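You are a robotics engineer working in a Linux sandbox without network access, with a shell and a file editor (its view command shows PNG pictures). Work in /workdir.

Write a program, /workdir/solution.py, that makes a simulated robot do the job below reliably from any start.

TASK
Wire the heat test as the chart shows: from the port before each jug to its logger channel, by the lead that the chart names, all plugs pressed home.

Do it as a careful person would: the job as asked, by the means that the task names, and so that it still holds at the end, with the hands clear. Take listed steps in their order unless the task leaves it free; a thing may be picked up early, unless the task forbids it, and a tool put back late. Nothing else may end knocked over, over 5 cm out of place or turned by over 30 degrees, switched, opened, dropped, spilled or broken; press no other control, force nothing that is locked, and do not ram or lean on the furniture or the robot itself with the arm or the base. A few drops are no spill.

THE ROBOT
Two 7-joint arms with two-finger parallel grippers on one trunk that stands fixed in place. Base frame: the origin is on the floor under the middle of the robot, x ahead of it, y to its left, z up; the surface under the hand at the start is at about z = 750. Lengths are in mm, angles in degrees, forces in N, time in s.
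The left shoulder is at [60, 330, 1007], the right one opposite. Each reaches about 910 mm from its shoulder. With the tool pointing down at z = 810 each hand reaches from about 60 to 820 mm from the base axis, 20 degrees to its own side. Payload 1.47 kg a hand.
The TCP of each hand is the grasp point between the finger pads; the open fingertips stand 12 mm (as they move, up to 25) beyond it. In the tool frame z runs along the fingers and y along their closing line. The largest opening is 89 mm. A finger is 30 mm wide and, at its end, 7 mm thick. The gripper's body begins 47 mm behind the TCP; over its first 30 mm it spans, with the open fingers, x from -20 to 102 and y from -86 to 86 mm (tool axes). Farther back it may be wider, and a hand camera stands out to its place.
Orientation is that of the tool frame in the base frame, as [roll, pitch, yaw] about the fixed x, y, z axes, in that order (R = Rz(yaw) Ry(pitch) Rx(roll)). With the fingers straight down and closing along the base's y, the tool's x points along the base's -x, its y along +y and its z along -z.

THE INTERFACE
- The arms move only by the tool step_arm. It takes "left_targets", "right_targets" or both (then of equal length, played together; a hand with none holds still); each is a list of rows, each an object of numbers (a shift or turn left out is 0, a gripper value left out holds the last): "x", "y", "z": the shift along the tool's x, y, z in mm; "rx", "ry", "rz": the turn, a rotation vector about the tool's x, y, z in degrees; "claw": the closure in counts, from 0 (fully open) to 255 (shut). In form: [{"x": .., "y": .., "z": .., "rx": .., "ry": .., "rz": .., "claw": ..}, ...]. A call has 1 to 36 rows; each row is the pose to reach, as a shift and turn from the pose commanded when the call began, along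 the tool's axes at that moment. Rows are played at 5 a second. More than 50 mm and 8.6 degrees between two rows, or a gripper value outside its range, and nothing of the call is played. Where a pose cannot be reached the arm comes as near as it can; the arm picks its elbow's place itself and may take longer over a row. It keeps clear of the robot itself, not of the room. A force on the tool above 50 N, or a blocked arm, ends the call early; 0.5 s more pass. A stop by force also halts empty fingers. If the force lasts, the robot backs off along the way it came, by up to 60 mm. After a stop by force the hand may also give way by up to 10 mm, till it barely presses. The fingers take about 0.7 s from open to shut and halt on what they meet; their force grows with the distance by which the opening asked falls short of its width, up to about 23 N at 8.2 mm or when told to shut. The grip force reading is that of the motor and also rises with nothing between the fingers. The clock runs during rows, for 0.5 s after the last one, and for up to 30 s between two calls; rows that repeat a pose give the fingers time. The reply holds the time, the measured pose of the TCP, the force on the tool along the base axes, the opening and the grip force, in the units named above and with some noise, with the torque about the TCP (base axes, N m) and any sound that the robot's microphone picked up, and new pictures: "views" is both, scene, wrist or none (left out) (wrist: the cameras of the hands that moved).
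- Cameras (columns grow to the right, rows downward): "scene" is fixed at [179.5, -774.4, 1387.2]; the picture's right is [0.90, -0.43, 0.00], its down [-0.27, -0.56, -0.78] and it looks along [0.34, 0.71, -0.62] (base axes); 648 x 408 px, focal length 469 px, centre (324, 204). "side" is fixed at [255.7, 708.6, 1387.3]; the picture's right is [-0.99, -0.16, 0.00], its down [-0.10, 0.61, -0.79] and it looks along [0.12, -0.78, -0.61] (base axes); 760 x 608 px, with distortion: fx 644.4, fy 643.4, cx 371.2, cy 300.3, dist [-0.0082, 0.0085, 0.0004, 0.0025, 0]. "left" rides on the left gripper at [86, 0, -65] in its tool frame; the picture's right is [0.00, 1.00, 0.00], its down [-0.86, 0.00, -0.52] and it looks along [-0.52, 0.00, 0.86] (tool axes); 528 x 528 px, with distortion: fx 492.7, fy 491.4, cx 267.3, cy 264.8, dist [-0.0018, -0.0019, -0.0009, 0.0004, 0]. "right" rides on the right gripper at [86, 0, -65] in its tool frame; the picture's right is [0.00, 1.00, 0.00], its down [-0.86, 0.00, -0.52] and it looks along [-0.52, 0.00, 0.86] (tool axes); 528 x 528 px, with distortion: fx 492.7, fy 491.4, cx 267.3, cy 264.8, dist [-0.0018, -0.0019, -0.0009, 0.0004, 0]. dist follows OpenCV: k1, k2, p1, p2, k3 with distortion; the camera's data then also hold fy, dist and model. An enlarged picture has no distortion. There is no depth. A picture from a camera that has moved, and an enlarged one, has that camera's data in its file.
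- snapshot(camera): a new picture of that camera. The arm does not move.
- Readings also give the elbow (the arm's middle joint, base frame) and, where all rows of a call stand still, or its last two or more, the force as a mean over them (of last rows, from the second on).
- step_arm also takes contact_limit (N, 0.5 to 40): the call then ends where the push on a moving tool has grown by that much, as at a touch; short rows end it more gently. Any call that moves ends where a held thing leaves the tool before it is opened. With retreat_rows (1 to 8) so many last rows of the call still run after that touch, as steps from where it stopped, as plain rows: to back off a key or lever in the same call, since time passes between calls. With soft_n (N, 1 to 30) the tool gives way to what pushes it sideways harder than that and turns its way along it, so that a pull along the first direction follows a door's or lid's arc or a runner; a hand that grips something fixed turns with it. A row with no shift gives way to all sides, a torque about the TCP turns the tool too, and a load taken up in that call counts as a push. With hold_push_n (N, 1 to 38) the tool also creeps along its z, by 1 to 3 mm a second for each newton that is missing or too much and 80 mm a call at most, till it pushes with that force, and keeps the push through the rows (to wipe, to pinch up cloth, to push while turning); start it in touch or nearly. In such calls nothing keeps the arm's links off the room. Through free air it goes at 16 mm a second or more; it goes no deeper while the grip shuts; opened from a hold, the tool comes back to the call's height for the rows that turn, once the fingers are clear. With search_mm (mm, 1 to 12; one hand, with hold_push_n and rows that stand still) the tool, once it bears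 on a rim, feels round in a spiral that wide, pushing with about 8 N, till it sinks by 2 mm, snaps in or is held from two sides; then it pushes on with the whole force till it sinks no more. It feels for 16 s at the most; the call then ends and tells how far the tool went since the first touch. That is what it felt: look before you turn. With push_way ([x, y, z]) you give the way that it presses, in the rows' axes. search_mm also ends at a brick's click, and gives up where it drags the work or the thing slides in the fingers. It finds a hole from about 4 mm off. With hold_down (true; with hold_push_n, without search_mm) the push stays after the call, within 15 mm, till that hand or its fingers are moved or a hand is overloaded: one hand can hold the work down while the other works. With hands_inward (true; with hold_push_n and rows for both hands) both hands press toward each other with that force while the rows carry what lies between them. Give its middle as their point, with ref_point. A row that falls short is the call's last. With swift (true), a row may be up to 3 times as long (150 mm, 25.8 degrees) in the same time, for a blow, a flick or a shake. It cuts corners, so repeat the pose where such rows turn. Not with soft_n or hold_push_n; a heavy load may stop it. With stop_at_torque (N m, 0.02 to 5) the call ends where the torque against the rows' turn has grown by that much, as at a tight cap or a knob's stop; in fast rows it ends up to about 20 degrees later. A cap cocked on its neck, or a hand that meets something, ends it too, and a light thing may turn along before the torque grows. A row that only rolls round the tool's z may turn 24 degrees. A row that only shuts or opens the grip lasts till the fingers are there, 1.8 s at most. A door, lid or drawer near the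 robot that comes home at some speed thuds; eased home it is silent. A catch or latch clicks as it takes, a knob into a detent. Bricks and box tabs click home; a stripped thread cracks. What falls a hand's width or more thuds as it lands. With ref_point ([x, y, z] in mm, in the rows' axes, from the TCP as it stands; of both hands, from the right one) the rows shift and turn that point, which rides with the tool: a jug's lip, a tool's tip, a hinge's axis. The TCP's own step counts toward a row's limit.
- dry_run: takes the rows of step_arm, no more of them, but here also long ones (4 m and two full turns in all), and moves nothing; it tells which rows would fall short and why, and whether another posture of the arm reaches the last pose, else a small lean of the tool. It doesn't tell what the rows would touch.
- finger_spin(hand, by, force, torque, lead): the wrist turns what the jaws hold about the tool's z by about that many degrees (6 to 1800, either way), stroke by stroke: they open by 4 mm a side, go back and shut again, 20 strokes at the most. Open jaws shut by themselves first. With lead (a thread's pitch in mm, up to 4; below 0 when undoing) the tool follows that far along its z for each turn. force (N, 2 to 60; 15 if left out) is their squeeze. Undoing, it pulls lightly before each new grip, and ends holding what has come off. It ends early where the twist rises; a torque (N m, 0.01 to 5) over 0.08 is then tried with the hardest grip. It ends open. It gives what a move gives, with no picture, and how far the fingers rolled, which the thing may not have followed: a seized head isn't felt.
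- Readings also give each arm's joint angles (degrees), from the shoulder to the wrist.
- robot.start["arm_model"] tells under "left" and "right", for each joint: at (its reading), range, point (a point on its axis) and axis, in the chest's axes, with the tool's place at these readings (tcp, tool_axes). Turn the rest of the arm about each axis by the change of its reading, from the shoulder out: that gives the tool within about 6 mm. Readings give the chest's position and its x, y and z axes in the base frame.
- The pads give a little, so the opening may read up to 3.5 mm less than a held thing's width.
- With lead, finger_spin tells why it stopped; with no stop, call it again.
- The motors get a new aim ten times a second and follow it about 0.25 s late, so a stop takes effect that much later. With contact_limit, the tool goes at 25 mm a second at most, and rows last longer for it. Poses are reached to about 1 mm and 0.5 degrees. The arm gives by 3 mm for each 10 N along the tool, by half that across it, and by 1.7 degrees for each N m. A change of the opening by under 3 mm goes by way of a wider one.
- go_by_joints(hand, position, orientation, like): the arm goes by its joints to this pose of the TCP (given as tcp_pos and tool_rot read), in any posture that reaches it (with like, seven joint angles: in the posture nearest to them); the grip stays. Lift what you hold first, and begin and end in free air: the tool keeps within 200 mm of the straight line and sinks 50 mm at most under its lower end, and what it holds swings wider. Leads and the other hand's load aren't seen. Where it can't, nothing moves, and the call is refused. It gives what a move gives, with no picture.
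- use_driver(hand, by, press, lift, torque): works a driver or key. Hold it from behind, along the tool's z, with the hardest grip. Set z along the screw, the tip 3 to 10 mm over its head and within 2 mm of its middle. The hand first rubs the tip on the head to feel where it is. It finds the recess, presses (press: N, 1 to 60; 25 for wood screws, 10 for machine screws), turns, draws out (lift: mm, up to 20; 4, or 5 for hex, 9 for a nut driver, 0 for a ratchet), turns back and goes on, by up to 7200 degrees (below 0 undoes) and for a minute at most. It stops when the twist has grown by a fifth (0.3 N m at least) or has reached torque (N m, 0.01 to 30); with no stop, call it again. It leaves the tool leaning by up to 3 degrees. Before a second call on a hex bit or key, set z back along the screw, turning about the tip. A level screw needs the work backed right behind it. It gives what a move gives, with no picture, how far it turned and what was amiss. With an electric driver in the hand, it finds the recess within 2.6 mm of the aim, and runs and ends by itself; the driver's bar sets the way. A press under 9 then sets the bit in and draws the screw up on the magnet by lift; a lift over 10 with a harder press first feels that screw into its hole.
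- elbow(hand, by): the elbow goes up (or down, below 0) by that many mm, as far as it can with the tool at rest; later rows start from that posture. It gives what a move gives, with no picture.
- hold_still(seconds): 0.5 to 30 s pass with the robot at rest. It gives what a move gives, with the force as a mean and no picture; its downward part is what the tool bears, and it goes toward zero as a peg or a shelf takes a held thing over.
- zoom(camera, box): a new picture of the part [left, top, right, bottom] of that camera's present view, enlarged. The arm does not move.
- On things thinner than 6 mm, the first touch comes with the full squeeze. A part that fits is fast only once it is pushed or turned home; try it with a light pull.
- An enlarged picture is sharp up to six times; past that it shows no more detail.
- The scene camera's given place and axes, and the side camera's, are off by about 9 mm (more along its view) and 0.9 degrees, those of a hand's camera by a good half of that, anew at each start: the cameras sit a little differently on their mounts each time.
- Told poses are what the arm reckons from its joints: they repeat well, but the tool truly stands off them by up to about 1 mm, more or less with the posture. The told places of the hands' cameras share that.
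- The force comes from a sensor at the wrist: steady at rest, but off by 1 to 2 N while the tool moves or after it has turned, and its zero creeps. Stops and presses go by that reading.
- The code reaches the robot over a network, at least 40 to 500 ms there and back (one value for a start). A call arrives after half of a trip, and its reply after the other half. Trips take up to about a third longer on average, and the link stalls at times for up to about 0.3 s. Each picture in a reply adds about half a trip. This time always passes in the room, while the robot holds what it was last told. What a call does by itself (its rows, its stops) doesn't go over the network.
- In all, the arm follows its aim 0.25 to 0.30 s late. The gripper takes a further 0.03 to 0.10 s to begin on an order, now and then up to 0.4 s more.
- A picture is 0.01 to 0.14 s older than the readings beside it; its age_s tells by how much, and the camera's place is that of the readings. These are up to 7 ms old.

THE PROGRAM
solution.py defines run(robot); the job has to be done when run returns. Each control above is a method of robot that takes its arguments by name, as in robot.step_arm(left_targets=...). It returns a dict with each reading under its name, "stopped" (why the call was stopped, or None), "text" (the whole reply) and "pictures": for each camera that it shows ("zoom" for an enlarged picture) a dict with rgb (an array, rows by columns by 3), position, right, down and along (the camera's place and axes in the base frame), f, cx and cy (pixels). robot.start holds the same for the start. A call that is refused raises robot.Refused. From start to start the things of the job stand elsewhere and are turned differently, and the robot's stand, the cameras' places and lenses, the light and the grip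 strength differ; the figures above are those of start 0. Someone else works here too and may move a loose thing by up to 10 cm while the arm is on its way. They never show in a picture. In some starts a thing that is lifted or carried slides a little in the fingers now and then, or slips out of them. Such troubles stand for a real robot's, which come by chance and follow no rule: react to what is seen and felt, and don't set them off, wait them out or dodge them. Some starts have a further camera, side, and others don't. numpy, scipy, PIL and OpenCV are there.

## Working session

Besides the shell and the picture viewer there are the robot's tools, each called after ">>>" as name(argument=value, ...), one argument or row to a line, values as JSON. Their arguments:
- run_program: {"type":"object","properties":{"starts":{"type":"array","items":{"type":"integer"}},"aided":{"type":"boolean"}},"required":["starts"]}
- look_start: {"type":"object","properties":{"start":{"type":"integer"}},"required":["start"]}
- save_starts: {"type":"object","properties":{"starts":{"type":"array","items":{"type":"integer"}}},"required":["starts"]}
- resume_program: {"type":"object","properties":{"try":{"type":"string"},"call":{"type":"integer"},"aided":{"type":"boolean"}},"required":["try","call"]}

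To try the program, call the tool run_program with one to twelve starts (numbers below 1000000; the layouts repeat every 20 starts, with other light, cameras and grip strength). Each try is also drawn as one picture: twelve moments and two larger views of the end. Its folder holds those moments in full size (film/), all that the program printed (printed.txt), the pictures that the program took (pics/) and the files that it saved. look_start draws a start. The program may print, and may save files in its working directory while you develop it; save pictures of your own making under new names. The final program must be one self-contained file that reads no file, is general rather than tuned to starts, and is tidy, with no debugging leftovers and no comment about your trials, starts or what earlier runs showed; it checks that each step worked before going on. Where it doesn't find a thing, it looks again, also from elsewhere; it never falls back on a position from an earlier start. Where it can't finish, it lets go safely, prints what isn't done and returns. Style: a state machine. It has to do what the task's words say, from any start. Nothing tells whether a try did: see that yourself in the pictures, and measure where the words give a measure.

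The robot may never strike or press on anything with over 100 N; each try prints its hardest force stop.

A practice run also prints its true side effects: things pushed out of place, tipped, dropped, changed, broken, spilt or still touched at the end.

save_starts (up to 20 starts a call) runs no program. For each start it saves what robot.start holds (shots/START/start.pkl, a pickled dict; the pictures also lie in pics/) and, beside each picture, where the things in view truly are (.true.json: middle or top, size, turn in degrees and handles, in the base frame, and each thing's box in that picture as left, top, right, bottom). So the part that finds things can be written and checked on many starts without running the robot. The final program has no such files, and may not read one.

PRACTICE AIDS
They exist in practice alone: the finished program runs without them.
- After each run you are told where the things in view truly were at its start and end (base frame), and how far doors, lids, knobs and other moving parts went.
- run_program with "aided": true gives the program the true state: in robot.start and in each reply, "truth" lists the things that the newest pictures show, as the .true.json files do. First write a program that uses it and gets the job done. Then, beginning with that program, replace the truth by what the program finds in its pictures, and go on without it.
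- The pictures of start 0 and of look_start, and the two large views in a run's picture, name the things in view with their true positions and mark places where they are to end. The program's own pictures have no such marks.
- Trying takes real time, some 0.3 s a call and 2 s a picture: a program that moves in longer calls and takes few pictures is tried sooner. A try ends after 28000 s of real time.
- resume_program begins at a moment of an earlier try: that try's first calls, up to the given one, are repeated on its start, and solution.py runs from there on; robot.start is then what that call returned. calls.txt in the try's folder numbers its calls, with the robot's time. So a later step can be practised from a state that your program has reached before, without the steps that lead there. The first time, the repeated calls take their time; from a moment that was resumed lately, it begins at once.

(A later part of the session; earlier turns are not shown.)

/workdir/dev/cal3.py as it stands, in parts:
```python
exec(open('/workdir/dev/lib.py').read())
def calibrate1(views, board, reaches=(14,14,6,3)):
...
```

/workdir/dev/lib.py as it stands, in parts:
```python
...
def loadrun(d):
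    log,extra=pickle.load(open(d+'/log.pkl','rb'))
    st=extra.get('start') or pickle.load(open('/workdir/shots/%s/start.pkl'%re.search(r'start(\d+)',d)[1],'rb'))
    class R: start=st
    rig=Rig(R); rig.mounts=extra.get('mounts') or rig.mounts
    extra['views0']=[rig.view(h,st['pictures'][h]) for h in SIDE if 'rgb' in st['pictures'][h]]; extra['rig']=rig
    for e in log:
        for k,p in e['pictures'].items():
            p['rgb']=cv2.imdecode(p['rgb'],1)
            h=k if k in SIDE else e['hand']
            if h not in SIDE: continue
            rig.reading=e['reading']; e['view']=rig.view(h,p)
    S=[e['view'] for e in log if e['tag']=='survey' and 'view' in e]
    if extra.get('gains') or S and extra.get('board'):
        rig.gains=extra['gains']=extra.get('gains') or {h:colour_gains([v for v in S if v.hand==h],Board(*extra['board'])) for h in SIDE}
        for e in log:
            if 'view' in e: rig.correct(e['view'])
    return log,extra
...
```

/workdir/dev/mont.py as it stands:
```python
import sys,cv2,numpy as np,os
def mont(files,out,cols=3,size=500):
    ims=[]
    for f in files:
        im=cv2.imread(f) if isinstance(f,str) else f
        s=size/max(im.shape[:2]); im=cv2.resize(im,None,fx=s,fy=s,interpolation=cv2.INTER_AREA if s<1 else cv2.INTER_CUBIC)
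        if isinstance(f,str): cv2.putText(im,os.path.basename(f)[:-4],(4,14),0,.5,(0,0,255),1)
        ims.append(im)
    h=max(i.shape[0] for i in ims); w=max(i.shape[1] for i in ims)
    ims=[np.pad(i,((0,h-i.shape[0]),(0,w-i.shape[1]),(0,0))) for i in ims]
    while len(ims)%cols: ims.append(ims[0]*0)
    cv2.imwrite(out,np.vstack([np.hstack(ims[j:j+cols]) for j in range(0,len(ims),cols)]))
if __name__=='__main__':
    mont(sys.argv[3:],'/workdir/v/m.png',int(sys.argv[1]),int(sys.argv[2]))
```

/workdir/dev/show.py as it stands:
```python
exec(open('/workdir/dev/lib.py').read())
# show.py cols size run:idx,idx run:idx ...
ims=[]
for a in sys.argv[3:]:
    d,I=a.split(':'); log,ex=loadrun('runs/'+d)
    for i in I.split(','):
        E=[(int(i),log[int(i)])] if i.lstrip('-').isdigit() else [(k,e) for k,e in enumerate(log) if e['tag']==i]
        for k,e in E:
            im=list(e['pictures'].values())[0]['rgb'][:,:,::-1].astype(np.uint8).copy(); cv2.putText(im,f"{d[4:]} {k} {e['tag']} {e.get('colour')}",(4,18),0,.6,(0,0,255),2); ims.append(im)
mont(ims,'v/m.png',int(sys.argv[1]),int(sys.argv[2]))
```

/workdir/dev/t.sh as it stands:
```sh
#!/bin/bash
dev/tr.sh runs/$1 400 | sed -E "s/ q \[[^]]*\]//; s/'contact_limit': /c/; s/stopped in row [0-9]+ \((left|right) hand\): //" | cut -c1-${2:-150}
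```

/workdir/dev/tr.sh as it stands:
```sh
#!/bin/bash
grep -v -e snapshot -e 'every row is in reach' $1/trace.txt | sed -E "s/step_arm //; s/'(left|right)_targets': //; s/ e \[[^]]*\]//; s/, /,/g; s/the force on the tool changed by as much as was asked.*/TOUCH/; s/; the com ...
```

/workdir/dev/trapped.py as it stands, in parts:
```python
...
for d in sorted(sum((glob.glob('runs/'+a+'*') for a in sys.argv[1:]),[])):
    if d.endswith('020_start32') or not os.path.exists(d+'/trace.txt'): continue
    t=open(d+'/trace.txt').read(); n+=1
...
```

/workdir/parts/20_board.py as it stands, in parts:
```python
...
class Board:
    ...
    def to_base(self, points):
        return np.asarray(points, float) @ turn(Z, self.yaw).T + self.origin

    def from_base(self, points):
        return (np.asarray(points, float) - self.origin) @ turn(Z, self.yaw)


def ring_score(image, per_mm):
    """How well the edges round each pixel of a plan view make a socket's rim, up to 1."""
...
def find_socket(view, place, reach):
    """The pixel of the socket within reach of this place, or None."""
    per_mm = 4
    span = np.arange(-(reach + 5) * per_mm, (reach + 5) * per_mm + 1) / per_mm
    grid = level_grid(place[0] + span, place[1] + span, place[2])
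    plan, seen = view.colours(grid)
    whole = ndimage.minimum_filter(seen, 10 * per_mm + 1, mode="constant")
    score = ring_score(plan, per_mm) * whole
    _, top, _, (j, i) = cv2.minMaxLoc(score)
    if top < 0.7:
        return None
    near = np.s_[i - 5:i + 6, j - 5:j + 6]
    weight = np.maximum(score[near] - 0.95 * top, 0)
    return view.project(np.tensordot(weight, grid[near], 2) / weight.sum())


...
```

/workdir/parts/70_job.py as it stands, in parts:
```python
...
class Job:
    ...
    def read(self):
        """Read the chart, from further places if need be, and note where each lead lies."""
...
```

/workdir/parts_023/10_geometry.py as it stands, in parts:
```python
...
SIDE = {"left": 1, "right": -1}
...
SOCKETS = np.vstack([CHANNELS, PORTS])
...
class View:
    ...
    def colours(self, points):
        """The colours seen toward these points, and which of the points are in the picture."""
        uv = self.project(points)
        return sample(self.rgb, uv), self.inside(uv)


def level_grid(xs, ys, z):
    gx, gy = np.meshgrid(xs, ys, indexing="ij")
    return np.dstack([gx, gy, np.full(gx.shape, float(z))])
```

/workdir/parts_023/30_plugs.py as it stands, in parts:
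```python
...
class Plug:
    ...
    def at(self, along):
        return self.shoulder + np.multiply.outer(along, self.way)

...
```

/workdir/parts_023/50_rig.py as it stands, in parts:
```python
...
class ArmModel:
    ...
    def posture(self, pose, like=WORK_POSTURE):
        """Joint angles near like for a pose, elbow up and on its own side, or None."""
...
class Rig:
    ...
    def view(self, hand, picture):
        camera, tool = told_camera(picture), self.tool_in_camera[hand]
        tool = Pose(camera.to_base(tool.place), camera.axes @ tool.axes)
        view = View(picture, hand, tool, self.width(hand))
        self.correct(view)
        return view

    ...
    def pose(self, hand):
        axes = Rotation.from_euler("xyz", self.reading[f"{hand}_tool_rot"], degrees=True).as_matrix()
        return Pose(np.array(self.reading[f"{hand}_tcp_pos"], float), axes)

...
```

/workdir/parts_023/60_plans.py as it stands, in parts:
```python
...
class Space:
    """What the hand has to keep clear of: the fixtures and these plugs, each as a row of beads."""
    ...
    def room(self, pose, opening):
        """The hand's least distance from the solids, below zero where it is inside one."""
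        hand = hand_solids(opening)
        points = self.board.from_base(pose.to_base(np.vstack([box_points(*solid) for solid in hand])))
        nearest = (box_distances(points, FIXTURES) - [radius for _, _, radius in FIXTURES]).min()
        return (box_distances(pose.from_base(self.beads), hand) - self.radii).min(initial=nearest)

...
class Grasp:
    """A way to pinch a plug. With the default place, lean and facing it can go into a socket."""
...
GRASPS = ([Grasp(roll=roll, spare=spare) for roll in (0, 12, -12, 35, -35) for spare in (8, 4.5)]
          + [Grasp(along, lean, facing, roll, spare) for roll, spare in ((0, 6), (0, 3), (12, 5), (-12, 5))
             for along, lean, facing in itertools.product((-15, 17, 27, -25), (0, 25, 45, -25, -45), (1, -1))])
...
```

View /workdir/v/m.png

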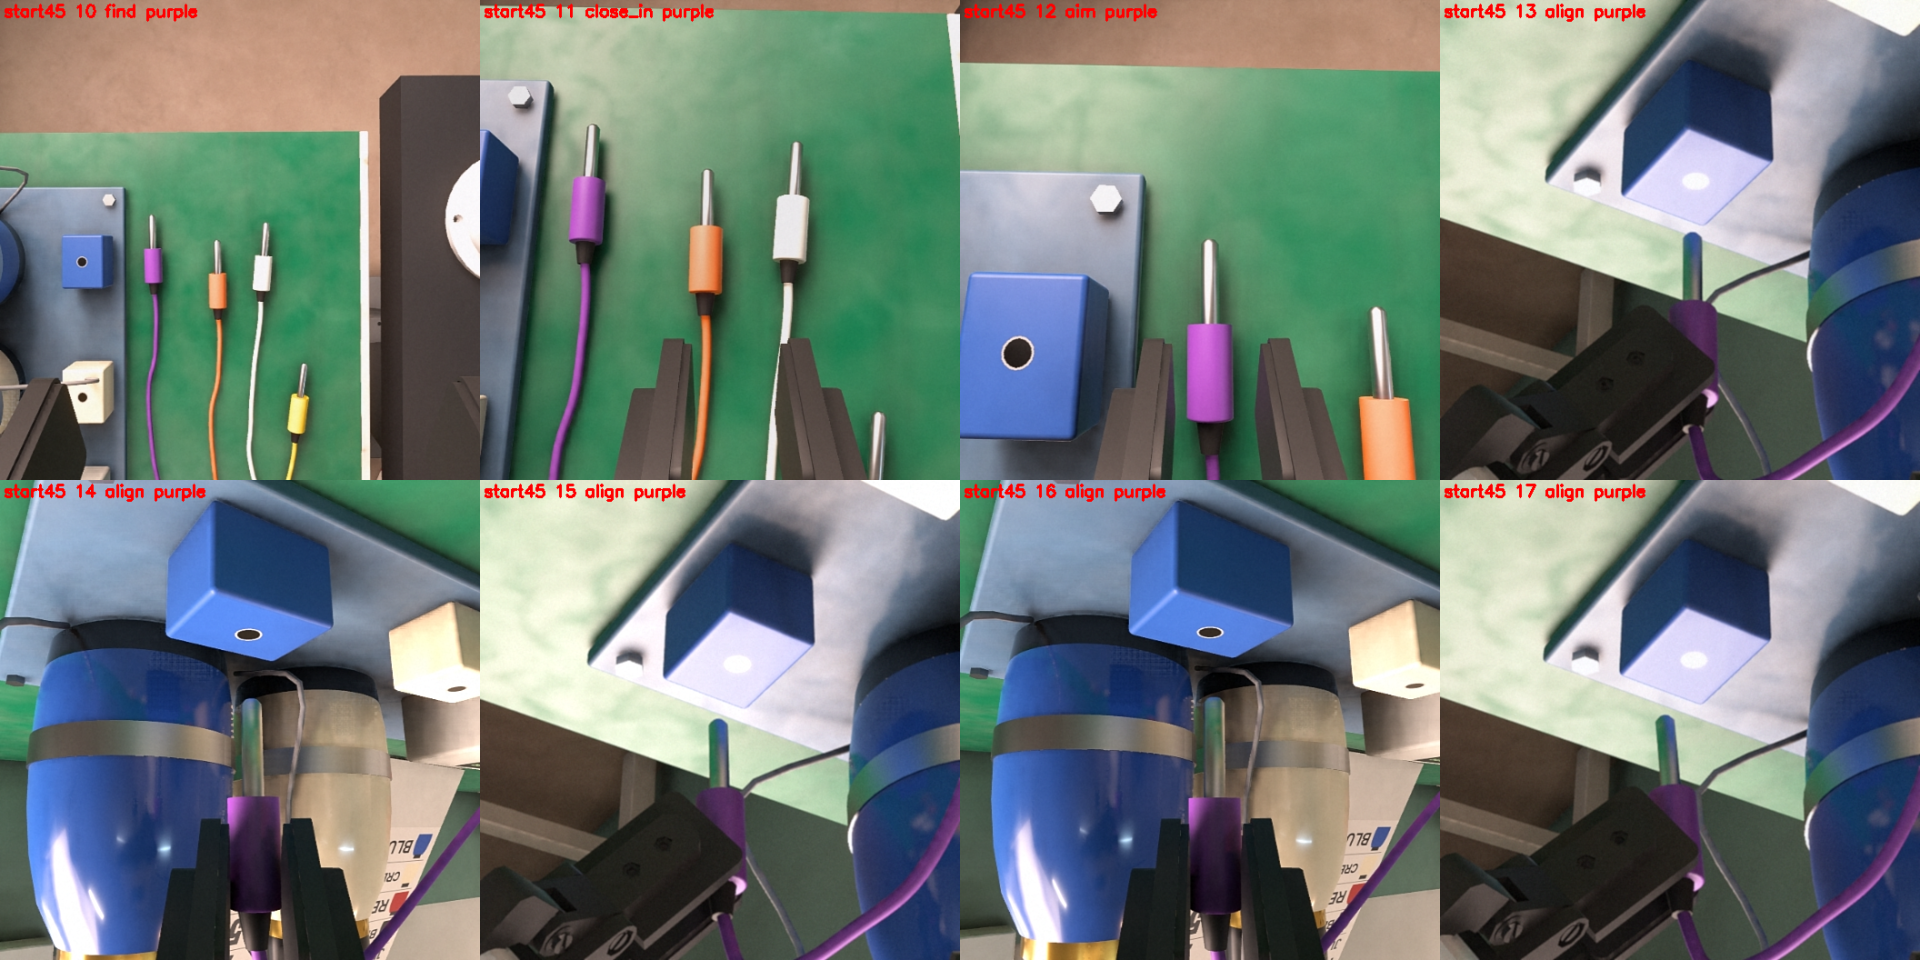

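```bash
cd /workdir; cat > dev/sidev.py <<'E'
exec(open('/workdir/dev/lib.py').read())
def top(view,place,reach=7):
    per_mm = 4
    span = np.arange(-(reach + 5) * per_mm, (reach + 5) * per_mm + 1) / per_mm
    grid = level_grid(place[0] + span, place[1] + span, place[2])
    plan, seen = view.colours(grid)
    whole = ndimage.minimum_filter(seen, 10 * per_mm + 1, mode="constant")
    score = ring_score(plan, per_mm) * whole
    _, t, _, (j, i) = cv2.minMaxLoc(score)
    return t,(grid[i,j]-place)[:2],plan
d=sys.argv[1]; log,ex=loadrun(d); B={h:Board(*ex.get('boards',{}).get(h,ex['board'])) for h in SIDE}
out=[];bad=[]
for i,e in enumerate(log):
    if e['tag']=='align':
        v=e['view']; t,o,plan=top(v,B[v.hand].to_base(SOCKETS[e['socket']]),10)
        z='zoom' in e['pictures']
        if t<.8 or abs(o).max()>4: out.append('%d%s s%d %.2f %s'%(i,'z' if z else 'o',e['socket'],t,o)); cv2.imwrite('/tmp/sv/%s_%d.png'%(d[5:],i),cv2.putText(plan[:,:,::-1].astype(np.uint8).copy(),'%s %d %.2f'%(d[-2:],i,t),(2,12),0,.4,(0,0,255)))
print(d[5:],'; '.join(out))
E
rm -rf /tmp/sv; mkdir -p /tmp/sv; for d in runs/020_* runs/021_* runs/023_* runs/025_*; do timeout 100 python3 dev/sidev.py $d; done; python3 -c "
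import sys,glob,cv2; sys.path.insert(0,'dev')
from mont import mont
mont([cv2.imread(f) for f in sorted(glob.glob('/tmp/sv/*'))],'v/m.png',12,150)"
```

```text
020_start20 49z s4 0.73 [0. 1.]; 61z s1 0.27 [-9.5 -3.8]
020_start21 13z s9 0.59 [-1.2 -0.8]; 61z s1 0.77 [-0.5 -0.5]
020_start22 16z s9 0.85 [4.5 1.2]; 49z s4 0.39 [0.2 2. ]; 61z s1 0.30 [1.  9.3]
020_start24 25z s8 0.28 [-0.5 -9. ]; 43z s4 0.80 [1.  0.8]; 55z s1 0.39 [-7.  -3.5]
020_start26 13z s9 0.79 [-1.5  1. ]; 58z s1 0.59 [-0.8  0.2]
020_start27 52z s1 0.75 [-0.2  0.2]; 64z s4 0.37 [-0.2  8.2]; 65o s4 0.22 [8.  0.2]
020_start28 13z s9 0.21 [1.8 0.8]; 43z s4 0.45 [0.5 0. ]
020_start31 13z s9 0.40 [-0.5 -1.2]; 25z s8 0.14 [-1.8 -8.8]; 32o s0 0.97 [ 3.8 -4.2]; 38o s6 0.92 [ 4.8 -4. ]; 43z s1 0.52 [0.2 0. ]; 49z s7 0.33 [7.5 6.5]; 50o s7 0.95 [ 5.  -4.2]
020_start32 70o s4 0.27 [7.8 7.8]; 113z s1 0.40 [1.2 0.2]
020_start34 61z s1 0.40 [2.2 7. ]
020_start35 25z s9 0.78 [-2.8 -0.2]; 26o s9 0.98 [-4.5  0.5]; 43z s4 0.60 [0.2 1.2]; 55z s1 0.44 [-0.5 -1. ]
020_start39 16z s9 0.41 [-0.5  2.2]; 56o s7 0.29 [ 9.5 -6. ]
021_start27 28z s8 0.79 [-2.   0.8]; 64z s4 0.33 [-4.5  7.2]
021_start32 13z s8 0.16 [ -8.8 -10. ]; 19z s0 0.62 [ 0.5 -0.8]; 25z s9 0.65 [-0.8 -0.2]; 44o s4 0.56 [0.2 0. ]; 55z s1 0.79 [-0.5  0.2]
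021_start43 13z s9 0.45 [0.8 2.2]; 25z s8 0.27 [-7.2 -9. ]; 55z s1 0.33 [ 6.5 -8.2]
023_start41 41z s8 0.76 [-0.2  0.8]; 74z s1 0.67 [0.2 0.8]; 76z s1 0.77 [0.2 0.8]; 78z s1 0.71 [0.2 0.2]; 83z s1 0.38 [ 8.5 -0.8]
023_start45 13z s9 0.51 [2.8 0.5]; 25z s8 0.66 [1.2 1. ]; 43z s1 0.66 [-0.5  1. ]; 55z s4 0.43 [2.8 8. ]; 56o s4 0.63 [ 0.8 -0.5]
023_start47 16z s9 0.69 [ 0.  -0.2]; 34z s8 0.40 [0.2 0. ]; 67z s4 0.50 [0.2 0.2]
023_start48 13z s9 0.46 [-1.5  1.2]; 25z s8 0.65 [-1.  0.]; 43z s4 0.43 [-0.5 -0.2]; 63z s1 0.57 [ 0.8 -0.2]
023_start49 46z s4 0.32 [-6.8 -4.8]; 58z s1 0.30 [1. 8.]
023_start52 23z s8 0.17 [-3.2 -8. ]; 38z s9 0.48 [-1.5  0.5]; 68z s1 0.65 [0. 0.]
023_start55 13z s8 0.15 [-4.  -6.5]; 25z s9 0.40 [0.2 1. ]; 55z s1 0.40 [-0.2 -1.8]
023_start56 13z s9 0.68 [1.  0.2]; 25z s8 0.43 [0.2 0.5]; 43z s4 0.79 [-0.5  0.2]; 55z s1 0.35 [-10.    9.5]
023_start57 23z s9 0.48 [-1.2 -1.2]; 65z s1 0.65 [-0.5 -0.2]; 66o s1 0.50 [-2.  -9.2]
023_start58 16z s9 0.36 [1.5 1.5]; 39z s8 0.26 [-7.5 -8.8]; 57z s4 0.43 [2.5 9. ]; 69z s1 0.61 [1.8 1. ]
025_start31 13z s9 0.50 [-1.   2.5]; 51o s1 0.98 [5.  1.5]; 62z s8 0.15 [-2.5 -7.5]
025_start41 73z s1 0.40 [2.2 7.8]
025_start45 13z s9 0.58 [0.8 0. ]; 15z s9 0.40 [0.2 1.2]; 17z s9 0.56 [ 1.  -0.5]; 22z s9 0.39 [0.2 1. ]; 24z s9 0.08 [10.  -1.8]; 26z s9 0.39 [0.2 0.8]; 31z s9 0.47 [0.2 1. ]; 33z s9 0.22 [-0.5 -9. ]; 35z s9 0.46 [1.  0.8]; 40z s9 0.34 [0.5 1. ]; 80z s1 0.56 [0.2 0.2]; 92z s8 0.02 [1.5 1.2]; 98z s0 0.34 [ 7.  -2.2]; 100z s0 0.57 [ 0.  -1.5]
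025_start48 13z s9 0.46 [-0.5  0.2]; 40z s8 0.75 [0.5 1. ]; 58z s1 0.43 [-0.8  1. ]
025_start52 16z s9 0.56 [0.  0.8]; 18z s9 0.57 [0.2 0.5]; 42z s8 0.18 [0.2 0.2]; 60z s1 0.73 [-0.2  0.5]
025_start56 13z s9 0.68 [-1.2  0. ]; 43z s8 0.37 [-1.8 -0.2]; 61z s1 0.34 [1.5 7.7]
```

View /workdir/v/m.png

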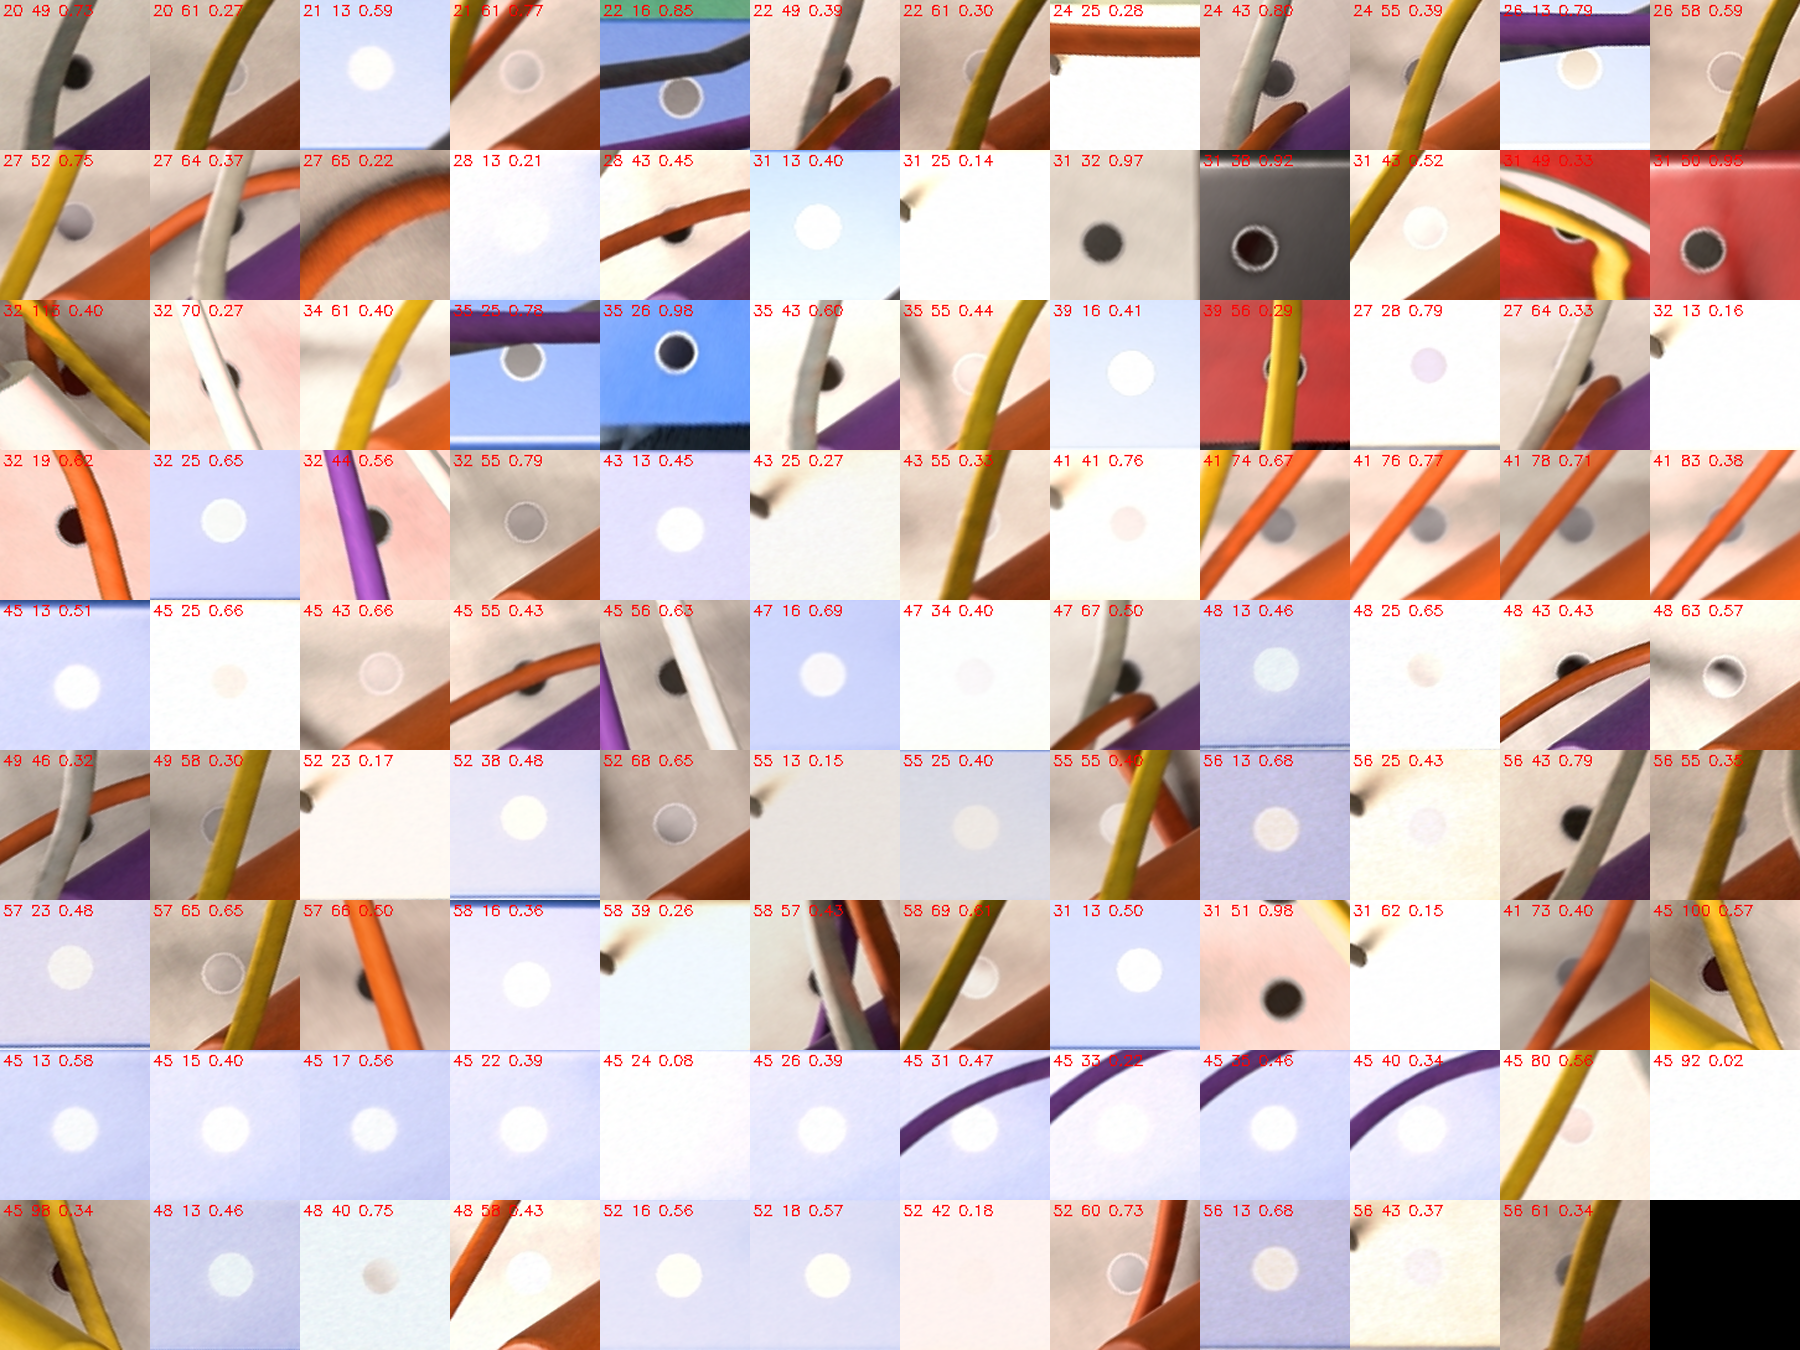

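```bash
cd /workdir; python3 dev/show.py 6 320 025_start45:41,42,43,44,45,46,47,48,49,50,51,52,53,54,55,57,58,60,61,62,63,64; dev/t.sh 025_start45 190 | grep -v ' fit ' | awk '/== verify/{n++} n>=8' | grep -v 'TOUCH' | sed -n 1,62p
```

```text
== verify purple right 9 
== withdraw purple right 9 
424 right {5,c12.0} t 809.1 [411.9,-342.0,1030.1] [179.7,44.8,-115.3] F [0.3,-0.1,0.5] w 20.8 
426 right {8} t 811.7 [257.2,-145.6,1168.6] [-179.6,-1.2,-140.3] F [1.0,-1.0,0.5] w 88.8 
== choose purple right 9 
== find purple right None 
427 go_by_joints right {} t 814.5 [364.4,-650.4,1052.2] [179.8,-21.2,-119.8] F [1.2,-0.7,-0.1] w 88.8 
428 go_by_joints left {} t 817.1 [308.7,221.0,1049.2] [-179.8,-31.1,90.1] F [3.3,-4.3,-1.7] w 45.1 
430 left {2} t 819.0 [307.6,221.3,1048.2] [-179.8,-31.1,90.1] F [3.4,-4.7,-1.7] w 88.4 
== close_in purple left 3 
433 left {9} t 825.5 [348.2,-2.8,846.3] [179.9,-45.8,96.1] F [2.3,-4.7,-1.4] w 23.1 
== plan purple left 3 
435 left {5,c12.0} t 834.3 [347.1,-2.9,1031.2] [179.8,-45.7,96.1] F [-0.2,0.0,0.0] w 23.1 
436 go_by_joints left {} t 838.0 [368.4,135.5,1069.8] [179.9,-24.7,-84.4] F [2.9,1.2,-0.6] w 23.1 
438 left {6} t 840.2 [398.2,134.6,838.2] [179.8,-25.2,-84.5] F [2.9,1.3,-0.3] w 12.0 
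439 left {2,c5} t 842.6 [398.9,135.6,800.0] [180.0,-25.2,-84.4] F [0.4,-0.3,-0.2] w 12.0 
== aim purple left 3 Grasp(along=17,lean=25,facing=-1,roll=0,spare=6)
== pinch purple left 3 
441 left {10,c3} t 845.8 [397.7,135.4,784.1] [-179.8,-24.7,-85.4] F [0.0,0.0,0.4] w 12.0 
442 left {1} t 846.7 [397.7,135.4,784.2] [-179.8,-24.7,-85.4] F [0.0,0.1,0.2] w 6.3 
444 left {1} t 849.7 [397.4,135.0,779.0] [-179.9,-25.0,-85.7] F [0.0,0.2,-0.1] w 6.3 
== lift purple left 3 
445 left {4,c12.0} t 852.8 [398.3,120.7,829.3] [-179.9,-24.9,-85.7] F [0.1,0.2,-0.2] w 6.3 
== lay_down purple left 3 
447 left {6,c12.0} t 857.8 [358.7,147.7,803.7] [-179.9,-25.1,-89.8] F [-0.2,0.1,-0.2] w 6.3 
449 left {1} t 861.8 [359.4,148.2,779.2] [-179.9,-25.1,-89.9] F [0.4,0.1,0.8] w 12.0 
== choose purple left 3 
== find purple left None 
450 left {7,c12.0} t 872.6 [358.8,147.7,1030.0] [-179.9,-25.1,-89.8] F [0.2,-0.1,-0.1] w 12.0 
451 go_by_joints left {} t 876.4 [308.7,220.8,1049.4] [179.9,-31.4,89.9] F [-1.9,-1.5,0.1] w 12.0 
453 left {2} t 877.8 [307.7,221.4,1048.0] [-179.8,-31.0,90.2] F [-1.8,-1.4,0.2] w 88.8 
== close_in purple left 3 
456 left {9} t 884.2 [430.0,18.5,847.0] [180.0,-45.5,91.8] F [-2.6,-1.7,0.3] w 22.9 
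== plan purple left 3 
460 left {7} t 888.2 [360.9,104.9,834.7] [-180.0,0.0,91.9] F [-0.4,-0.8,-0.5] w 20.8 
461 left {2,c5} t 891.4 [361.2,107.6,795.5] [-180.0,0.0,91.9] F [0.0,-0.1,0.1] w 20.8 
== aim purple left 3 Grasp(along=-15,lean=0,facing=1,roll=0,spare=6)
== pinch purple left 3 
463 left {10,c3} t 894.6 [361.7,105.2,779.9] [-179.9,0.0,91.4] F [-0.1,-0.1,0.0] w 20.8 
464 left {1} t 895.5 [361.7,105.2,780.0] [-179.9,0.0,91.4] F [-0.2,0.2,-0.3] w 15.5 
466 left {1} t 898.5 [361.5,105.6,775.0] [-179.9,0.0,91.4] F [-0.1,-0.3,-0.1] w 14.7 
== lift purple left 3 
467 left {4,c12.0} t 901.6 [362.0,89.7,825.9] [180.0,0.0,91.4] F [0.2,0.3,-0.2] w 14.7 
== lay_down purple left 3 
469 left {5,c12.0} t 905.5 [358.2,106.5,799.2] [179.9,0.1,89.8] F [-0.1,-0.3,0.1] w 14.7 
471 left {1} t 909.5 [357.8,106.2,774.9] [179.9,0.0,89.8] F [0.1,-0.3,0.1] w 20.4 
== choose purple left 3 
== find purple left None 
472 left {7,c12.0} t 920.5 [357.5,106.9,1029.7] [179.9,0.1,89.9] F [0.0,0.0,-0.1] w 20.4 
473 go_by_joints left {} t 921.9 [308.1,221.5,1048.6] [179.8,-30.9,90.1] F [-2.0,-0.6,0.5] w 20.4 
475 left {2} t 923.3 [308.0,220.6,1049.0] [179.9,-31.5,90.1] F [-1.9,-0.5,0.5] w 88.8 
== close_in purple left 3 
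478 left {9} t 929.9 [430.2,24.6,846.9] [-179.4,-45.1,93.9] F [-2.5,-0.5,1.0] w 22.9 
== plan purple left 3 
482 left {7} t 933.1 [358.6,107.9,833.9] [179.6,0.3,93.6] F [-0.3,-0.1,-0.1] w 20.4 
483 left {2,c5} t 935.5 [359.1,108.4,797.0] [-179.8,0.0,93.7] F [0.1,-0.1,-0.2] w 20.4 
== aim purple left 3 Grasp(along=-15,lean=0,facing=1,roll=0,spare=6)
== pinch purple left 3 
485 left {10,c3} t 938.7 [358.4,107.0,779.3] [-179.9,-0.5,93.2] F [-0.2,0.0,0.2] w 20.4 
486 left {1} t 939.8 [358.4,107.1,779.3] [-179.9,-0.5,93.2] F [-0.2,0.2,0.2] w 15.5 
488 left {1} t 942.5 [359.0,107.6,775.1] [179.8,0.1,93.2] F [0.4,-0.3,-0.1] w 14.7 
== lift purple left 3 
```

View /workdir/v/m.png

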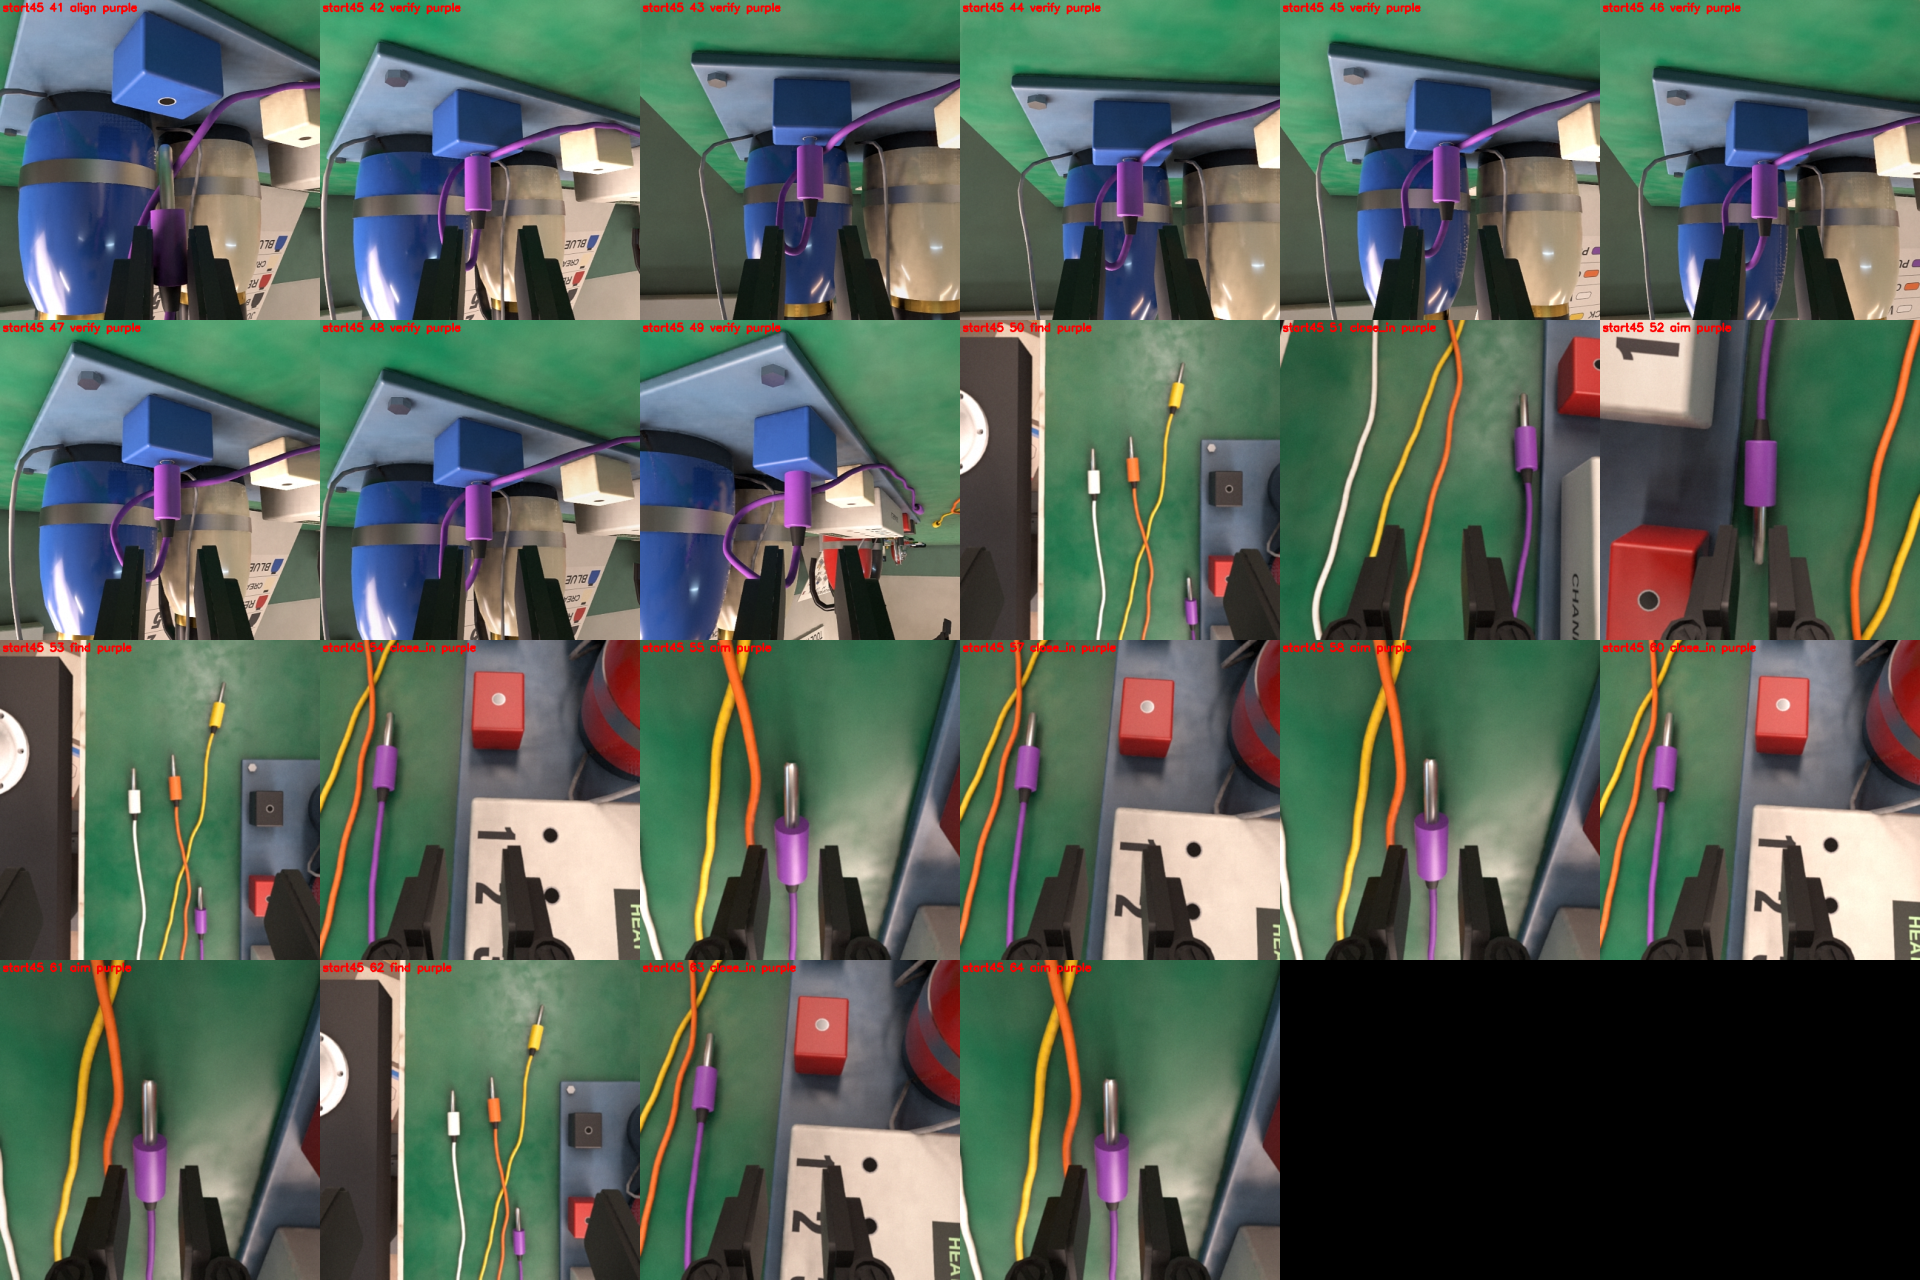

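```bash
cd /workdir; cat > dev/why.py <<'E'
exec(open('/workdir/dev/lib.py').read())
log,ex=loadrun('runs/'+sys.argv[1]); B=Board(*ex['board']); rig=ex['rig']; sp=Space(B)
t=open('runs/'+sys.argv[1]+'/trace.txt').read()
G=re.findall(r'== aim \w+ \w+ \d+ (.*)',t)
for (i,e),g in zip([(i,e) for i,e in enumerate(log) if e['tag']=='aim'],G):
    if not g.strip(): continue
    p=Plug(*e['plug']); h=e['hand']
    print(i,p.colour,B.from_base(p.at(-15.)),'base',p.at(-15.)[:2],'head',round(np.degrees(np.arctan2(p.way[1],p.way[0]))),g[6:].replace('along=','').replace('lean=','').replace('facing=',''),'| room',[round(float(min(sp.room(G_.pose(p,z),G_.opening) for z in (3.5,15,60))),1) for G_ in GRASPS[:6:1]],'post',[int(rig.arms[h].posture(Grasp().pose(p)) is not None) for h in SIDE])
E
for s in 45 56 31 41 48; do python3 dev/why.py 025_start$s | head -7; done; grep -A8 '^456 ' runs/025_start45/trace.txt | cut -c1-200
```

```text
52 purple [-64.  113.9   6.5] base [402.5  93.4] head 96 17, 25, -1, roll=0, spare=6) | room [-21.4, -21.4, -26.6, -26.3, -13.6, -13.4] post [1, 1]
55 purple [-105.1  126.8    6.5] base [361.3 106.4] head 92 -15, 0, 1, roll=0, spare=6) | room [-4.1, -4.1, -11.5, -11.5, -1.4, -1.0] post [1, 1]
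58 purple [-107.6  128.8    6.5] base [358.9 108.3] head 94 -15, 0, 1, roll=0, spare=6) | room [-3.8, -3.8, -11.2, -11.2, -1.4, -1.0] post [1, 1]
61 purple [-107.4  128.     6.5] base [359.  107.5] head 94 -15, 0, 1, roll=0, spare=6) | room [-3.9, -3.9, -11.3, -11.3, -1.4, -1.0] post [1, 1]
64 purple [-106.4  127.8    6.5] base [360.1 107.4] head 93 -15, 0, 1, roll=0, spare=6) | room [-4.2, -4.2, -11.6, -11.6, -1.4, -1.0] post [1, 1]
105 purple [-106.1  127.4    6.5] base [360.4 107. ] head 96 -15, 0, 1, roll=0, spare=6) | room [-6.5, -6.5, -15.0, -15.0, -1.4, -1.0] post [1, 1]
108 purple [-101.9  125.9   10.1] base [364.6 105.5] head 94 -15.5, 45.0, 1, roll=-12, spare=8) | room [-9.9, -9.9, -19.7, -19.7, -0.1, -0.1] post [1, 1]
18 purple [-93.6 173.    7.5] base [523.4 152.1] head 98 -15, 0, 1, roll=0, spare=6) | room [-0.5, -0.5, -8.3, -8.3, -0.4, 0.0] post [1, 1]
21 purple [-104.7  126.     7.5] base [512.4 105.1] head 90 -15, 0, 1, roll=0, spare=6) | room [-2.4, -2.4, -9.8, -9.8, -0.4, 0.0] post [1, 1]
18 purple [-90.4 170.5   9.4] base [525.1 152.5] head 97 -15, 0, 1, roll=0, spare=6) | room [-0.9, -0.9, -8.8, -8.8, 1.6, 1.9] post [1, 1]
21 purple [-105.   124.2    9.4] base [510.7 106.1] head 89 -15, 0, 1, roll=0, spare=6) | room [-0.5, -0.5, -7.9, -7.9, 1.6, 1.9] post [1, 1]
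49 yellow [-136.1 -179.3    7.5] base [ 481.3 -197.5] head -91 -15.5, 45.0, 1, roll=0, spare=4.5) | room [3.5, 3.5, -0.4, 0.0, -0.4, 0.0] post [1, 1]
28 purple [-87.3 176.3   7.5] base [530.2 206.1] head 98 -15, 0, 1, roll=0, spare=6) | room [-6.2, -6.2, -13.4, -13.4, -0.4, 0.0] post [1, 1]
31 purple [-106.9  126.2    7.5] base [510.6 156. ] head 90 -15, 0, 1, roll=0, spare=6) | room [-0.6, -0.6, -8.0, -8.0, -0.4, 0.0] post [1, 1]
36 orange [-131.1 -204.9    8. ] base [ 335.1 -223.3] head -88 -15, 45, -1, roll=0, spare=6) | room [4.0, 4.0, 0.2, 0.5, 0.2, 0.5] post [1, 1]
456 step_arm left {'left_targets': 9} t 884.2 [430.0, 18.5, 847.0] [180.0, -45.5, 91.8] F [-2.6, -1.7, 0.3] w 22.9 q [-85, -62, 116, 85, 17, 92, 121] e [0.15, -0.29, -0.29] 
457 snapshot left {} taken pic 54
     fit purple [-107.6  140.4    8.3] head 92 tilt 91.2 s 1.06 moved [-0.1  0.5  1. ] err [1.  0.4 0.2] tilt 90
== plan purple left 3 
458 dry_run left {'left_targets': 5} every row is in reach pic 55
459 dry_run left {'left_targets': 5} every row is in reach pic 55
460 step_arm left {'left_targets': 7} t 888.2 [360.9, 104.9, 834.7] [-180.0, 0.0, 91.9] F [-0.4, -0.8, -0.5] w 20.8 q [-42, -24, 80, 145, 34, 45, 103] e [0.12, -0.07, 0.0] 
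461 step_arm left {'left_targets': 2, 'contact_limit': 5} t 891.4 [361.2, 107.6, 795.5] [-180.0, 0.0, 91.9] F [0.0, -0.1, 0.1] w 20.8 q [-56, -20, 96, 147, 35, 36, 102] e [0.01, 0.01, 0.01] 
== aim purple left 3 Grasp(along=-15, lean=0, facing=1, roll=0, spare=6)
```

```bash
cd /workdir; dev/t.sh 025_start45 190 | grep -v ' fit ' | grep -B4 -A5 '== back_off' | awk '/== carry/{n++} n>=1' | sed -n 1,34p; python3 dev/show.py 6 320 025_start45:103,106,107,108,109,111,114,117; ls runs/025_start45/film; grep -n -B6 -A3 'N; ' runs/025_start52/trace.txt | cut -c1-330 | head -30;  grep -n 'stopped' runs/025_start52/trace.txt | grep -v 'as much as' | cut -c1-400
```

```text
== carry purple left 3 
838 left {20,c12.0} t 1585.9 [356.7,20.6,904.2] [171.9,24.0,113.8] F [4.3,6.6,-1.6] w 14.7 ["TOUCH
== back_off purple left 3 
839 left {4,c12.0} t 1588.6 [349.8,25.0,937.2] [171.9,23.7,113.8] F [4.2,10.8,-4.0] w 14.7 
== lay_down purple left 3 
841 left {13,c12.0} t 1595.8 [357.1,80.3,810.7] [180.0,-44.4,89.8] F [-2.0,-2.8,0.4] w 14.7 
842 left {16,c3} t 1598.8 [357.4,80.5,784.2] [180.0,-44.4,89.8] F [0.0,0.2,0.5] w 14.7 ["TOUCH
843 left {1} t 1599.9 [357.4,80.5,784.2] [180.0,-44.4,89.8] F [0.0,0.0,0.3] w 22.9 
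--
== lift purple left 3 
861 left {4,c12.0} t 1632.5 [353.3,65.5,828.9] [-179.8,-45.2,91.4] F [0.0,0.0,-0.3] w 14.7 
== carry purple left 3 
863 left {19,c12.0} t 1637.9 [358.6,14.1,910.2] [176.1,30.2,115.0] F [4.0,7.0,-1.6] w 14.7 ["TOUCH
== back_off purple left 3 
864 left {4,c12.0} t 1641.0 [350.9,21.7,941.6] [175.3,29.5,115.4] F [2.1,5.0,-1.9] w 14.7 ["TOUCH
== lay_down purple left 3 
866 left {14,c12.0} t 1648.5 [343.0,83.9,804.4] [-179.7,-45.1,89.6] F [-2.4,-3.2,0.7] w 14.7 
867 left {14,c3} t 1651.3 [343.3,83.2,780.8] [-179.7,-45.0,89.6] F [-0.1,0.1,0.5] w 14.7 ["TOUCH
868 left {1} t 1652.5 [343.3,83.3,780.8] [-179.7,-45.0,89.6] F [0.1,0.1,0.1] w 22.9 
--
== lift purple left 3 
886 left {4,c12.0} t 1685.6 [346.7,69.9,828.9] [179.9,-45.1,95.7] F [-0.1,0.1,-0.2] w 14.7 
== carry purple left 3 
888 left {19,c12.0} t 1691.3 [357.2,12.7,912.1] [176.2,31.2,115.7] F [4.1,6.3,-1.8] w 14.7 ["TOUCH
== back_off purple left 3 
889 left {4,c12.0} t 1693.9 [350.7,17.4,945.5] [175.9,30.7,115.8] F [4.4,10.3,-3.9] w 14.7 
== lay_down purple left 3 
891 left {14,c12.0} t 1701.8 [341.2,79.5,804.9] [-179.7,-44.4,89.2] F [-2.3,-2.9,0.5] w 14.7 
892 left {14,c3} t 1704.6 [341.8,79.4,780.6] [-179.7,-44.3,89.2] F [-0.3,-0.2,0.9] w 14.7 ["TOUCH
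893 left {1} t 1705.7 [340.7,79.5,780.7] [-179.7,-44.3,89.2] F [0.1,-0.3,0.1] w 22.9 
--
== lift purple left 3 
911 left {4,c12.0} t 1739.0 [344.7,66.8,829.2] [179.8,-45.1,96.5] F [0.1,-0.2,-0.5] w 14.7 
== carry purple left 3 
00_0s.png
01_49s.png
02_128s.png
03_214s.png
04_331s.png
05_525s.png
06_798s.png
07_980s.png
08_1209s.png
09_1489s.png
10_1832s.png
11_2215s.png
103:51 step_arm right {'right_targets': 9, 'contact_limit': 3} t 90.2 [417.7, -147.0, 791.2] [-179.3, -44.3, -87.4] F [-0.2, 0.4, -0.1] w 22.8 q [-76, -52, 115, 120, 12, 63, 117] e [-0.05, -0.02, 0.01] ['stops so far: 1, the hardest at 50 N', 'stopped in row 8 (right hand): the force on the tool passed its limit at 50 N (the readings are from after the stop); the commanded pose is now the measured
```

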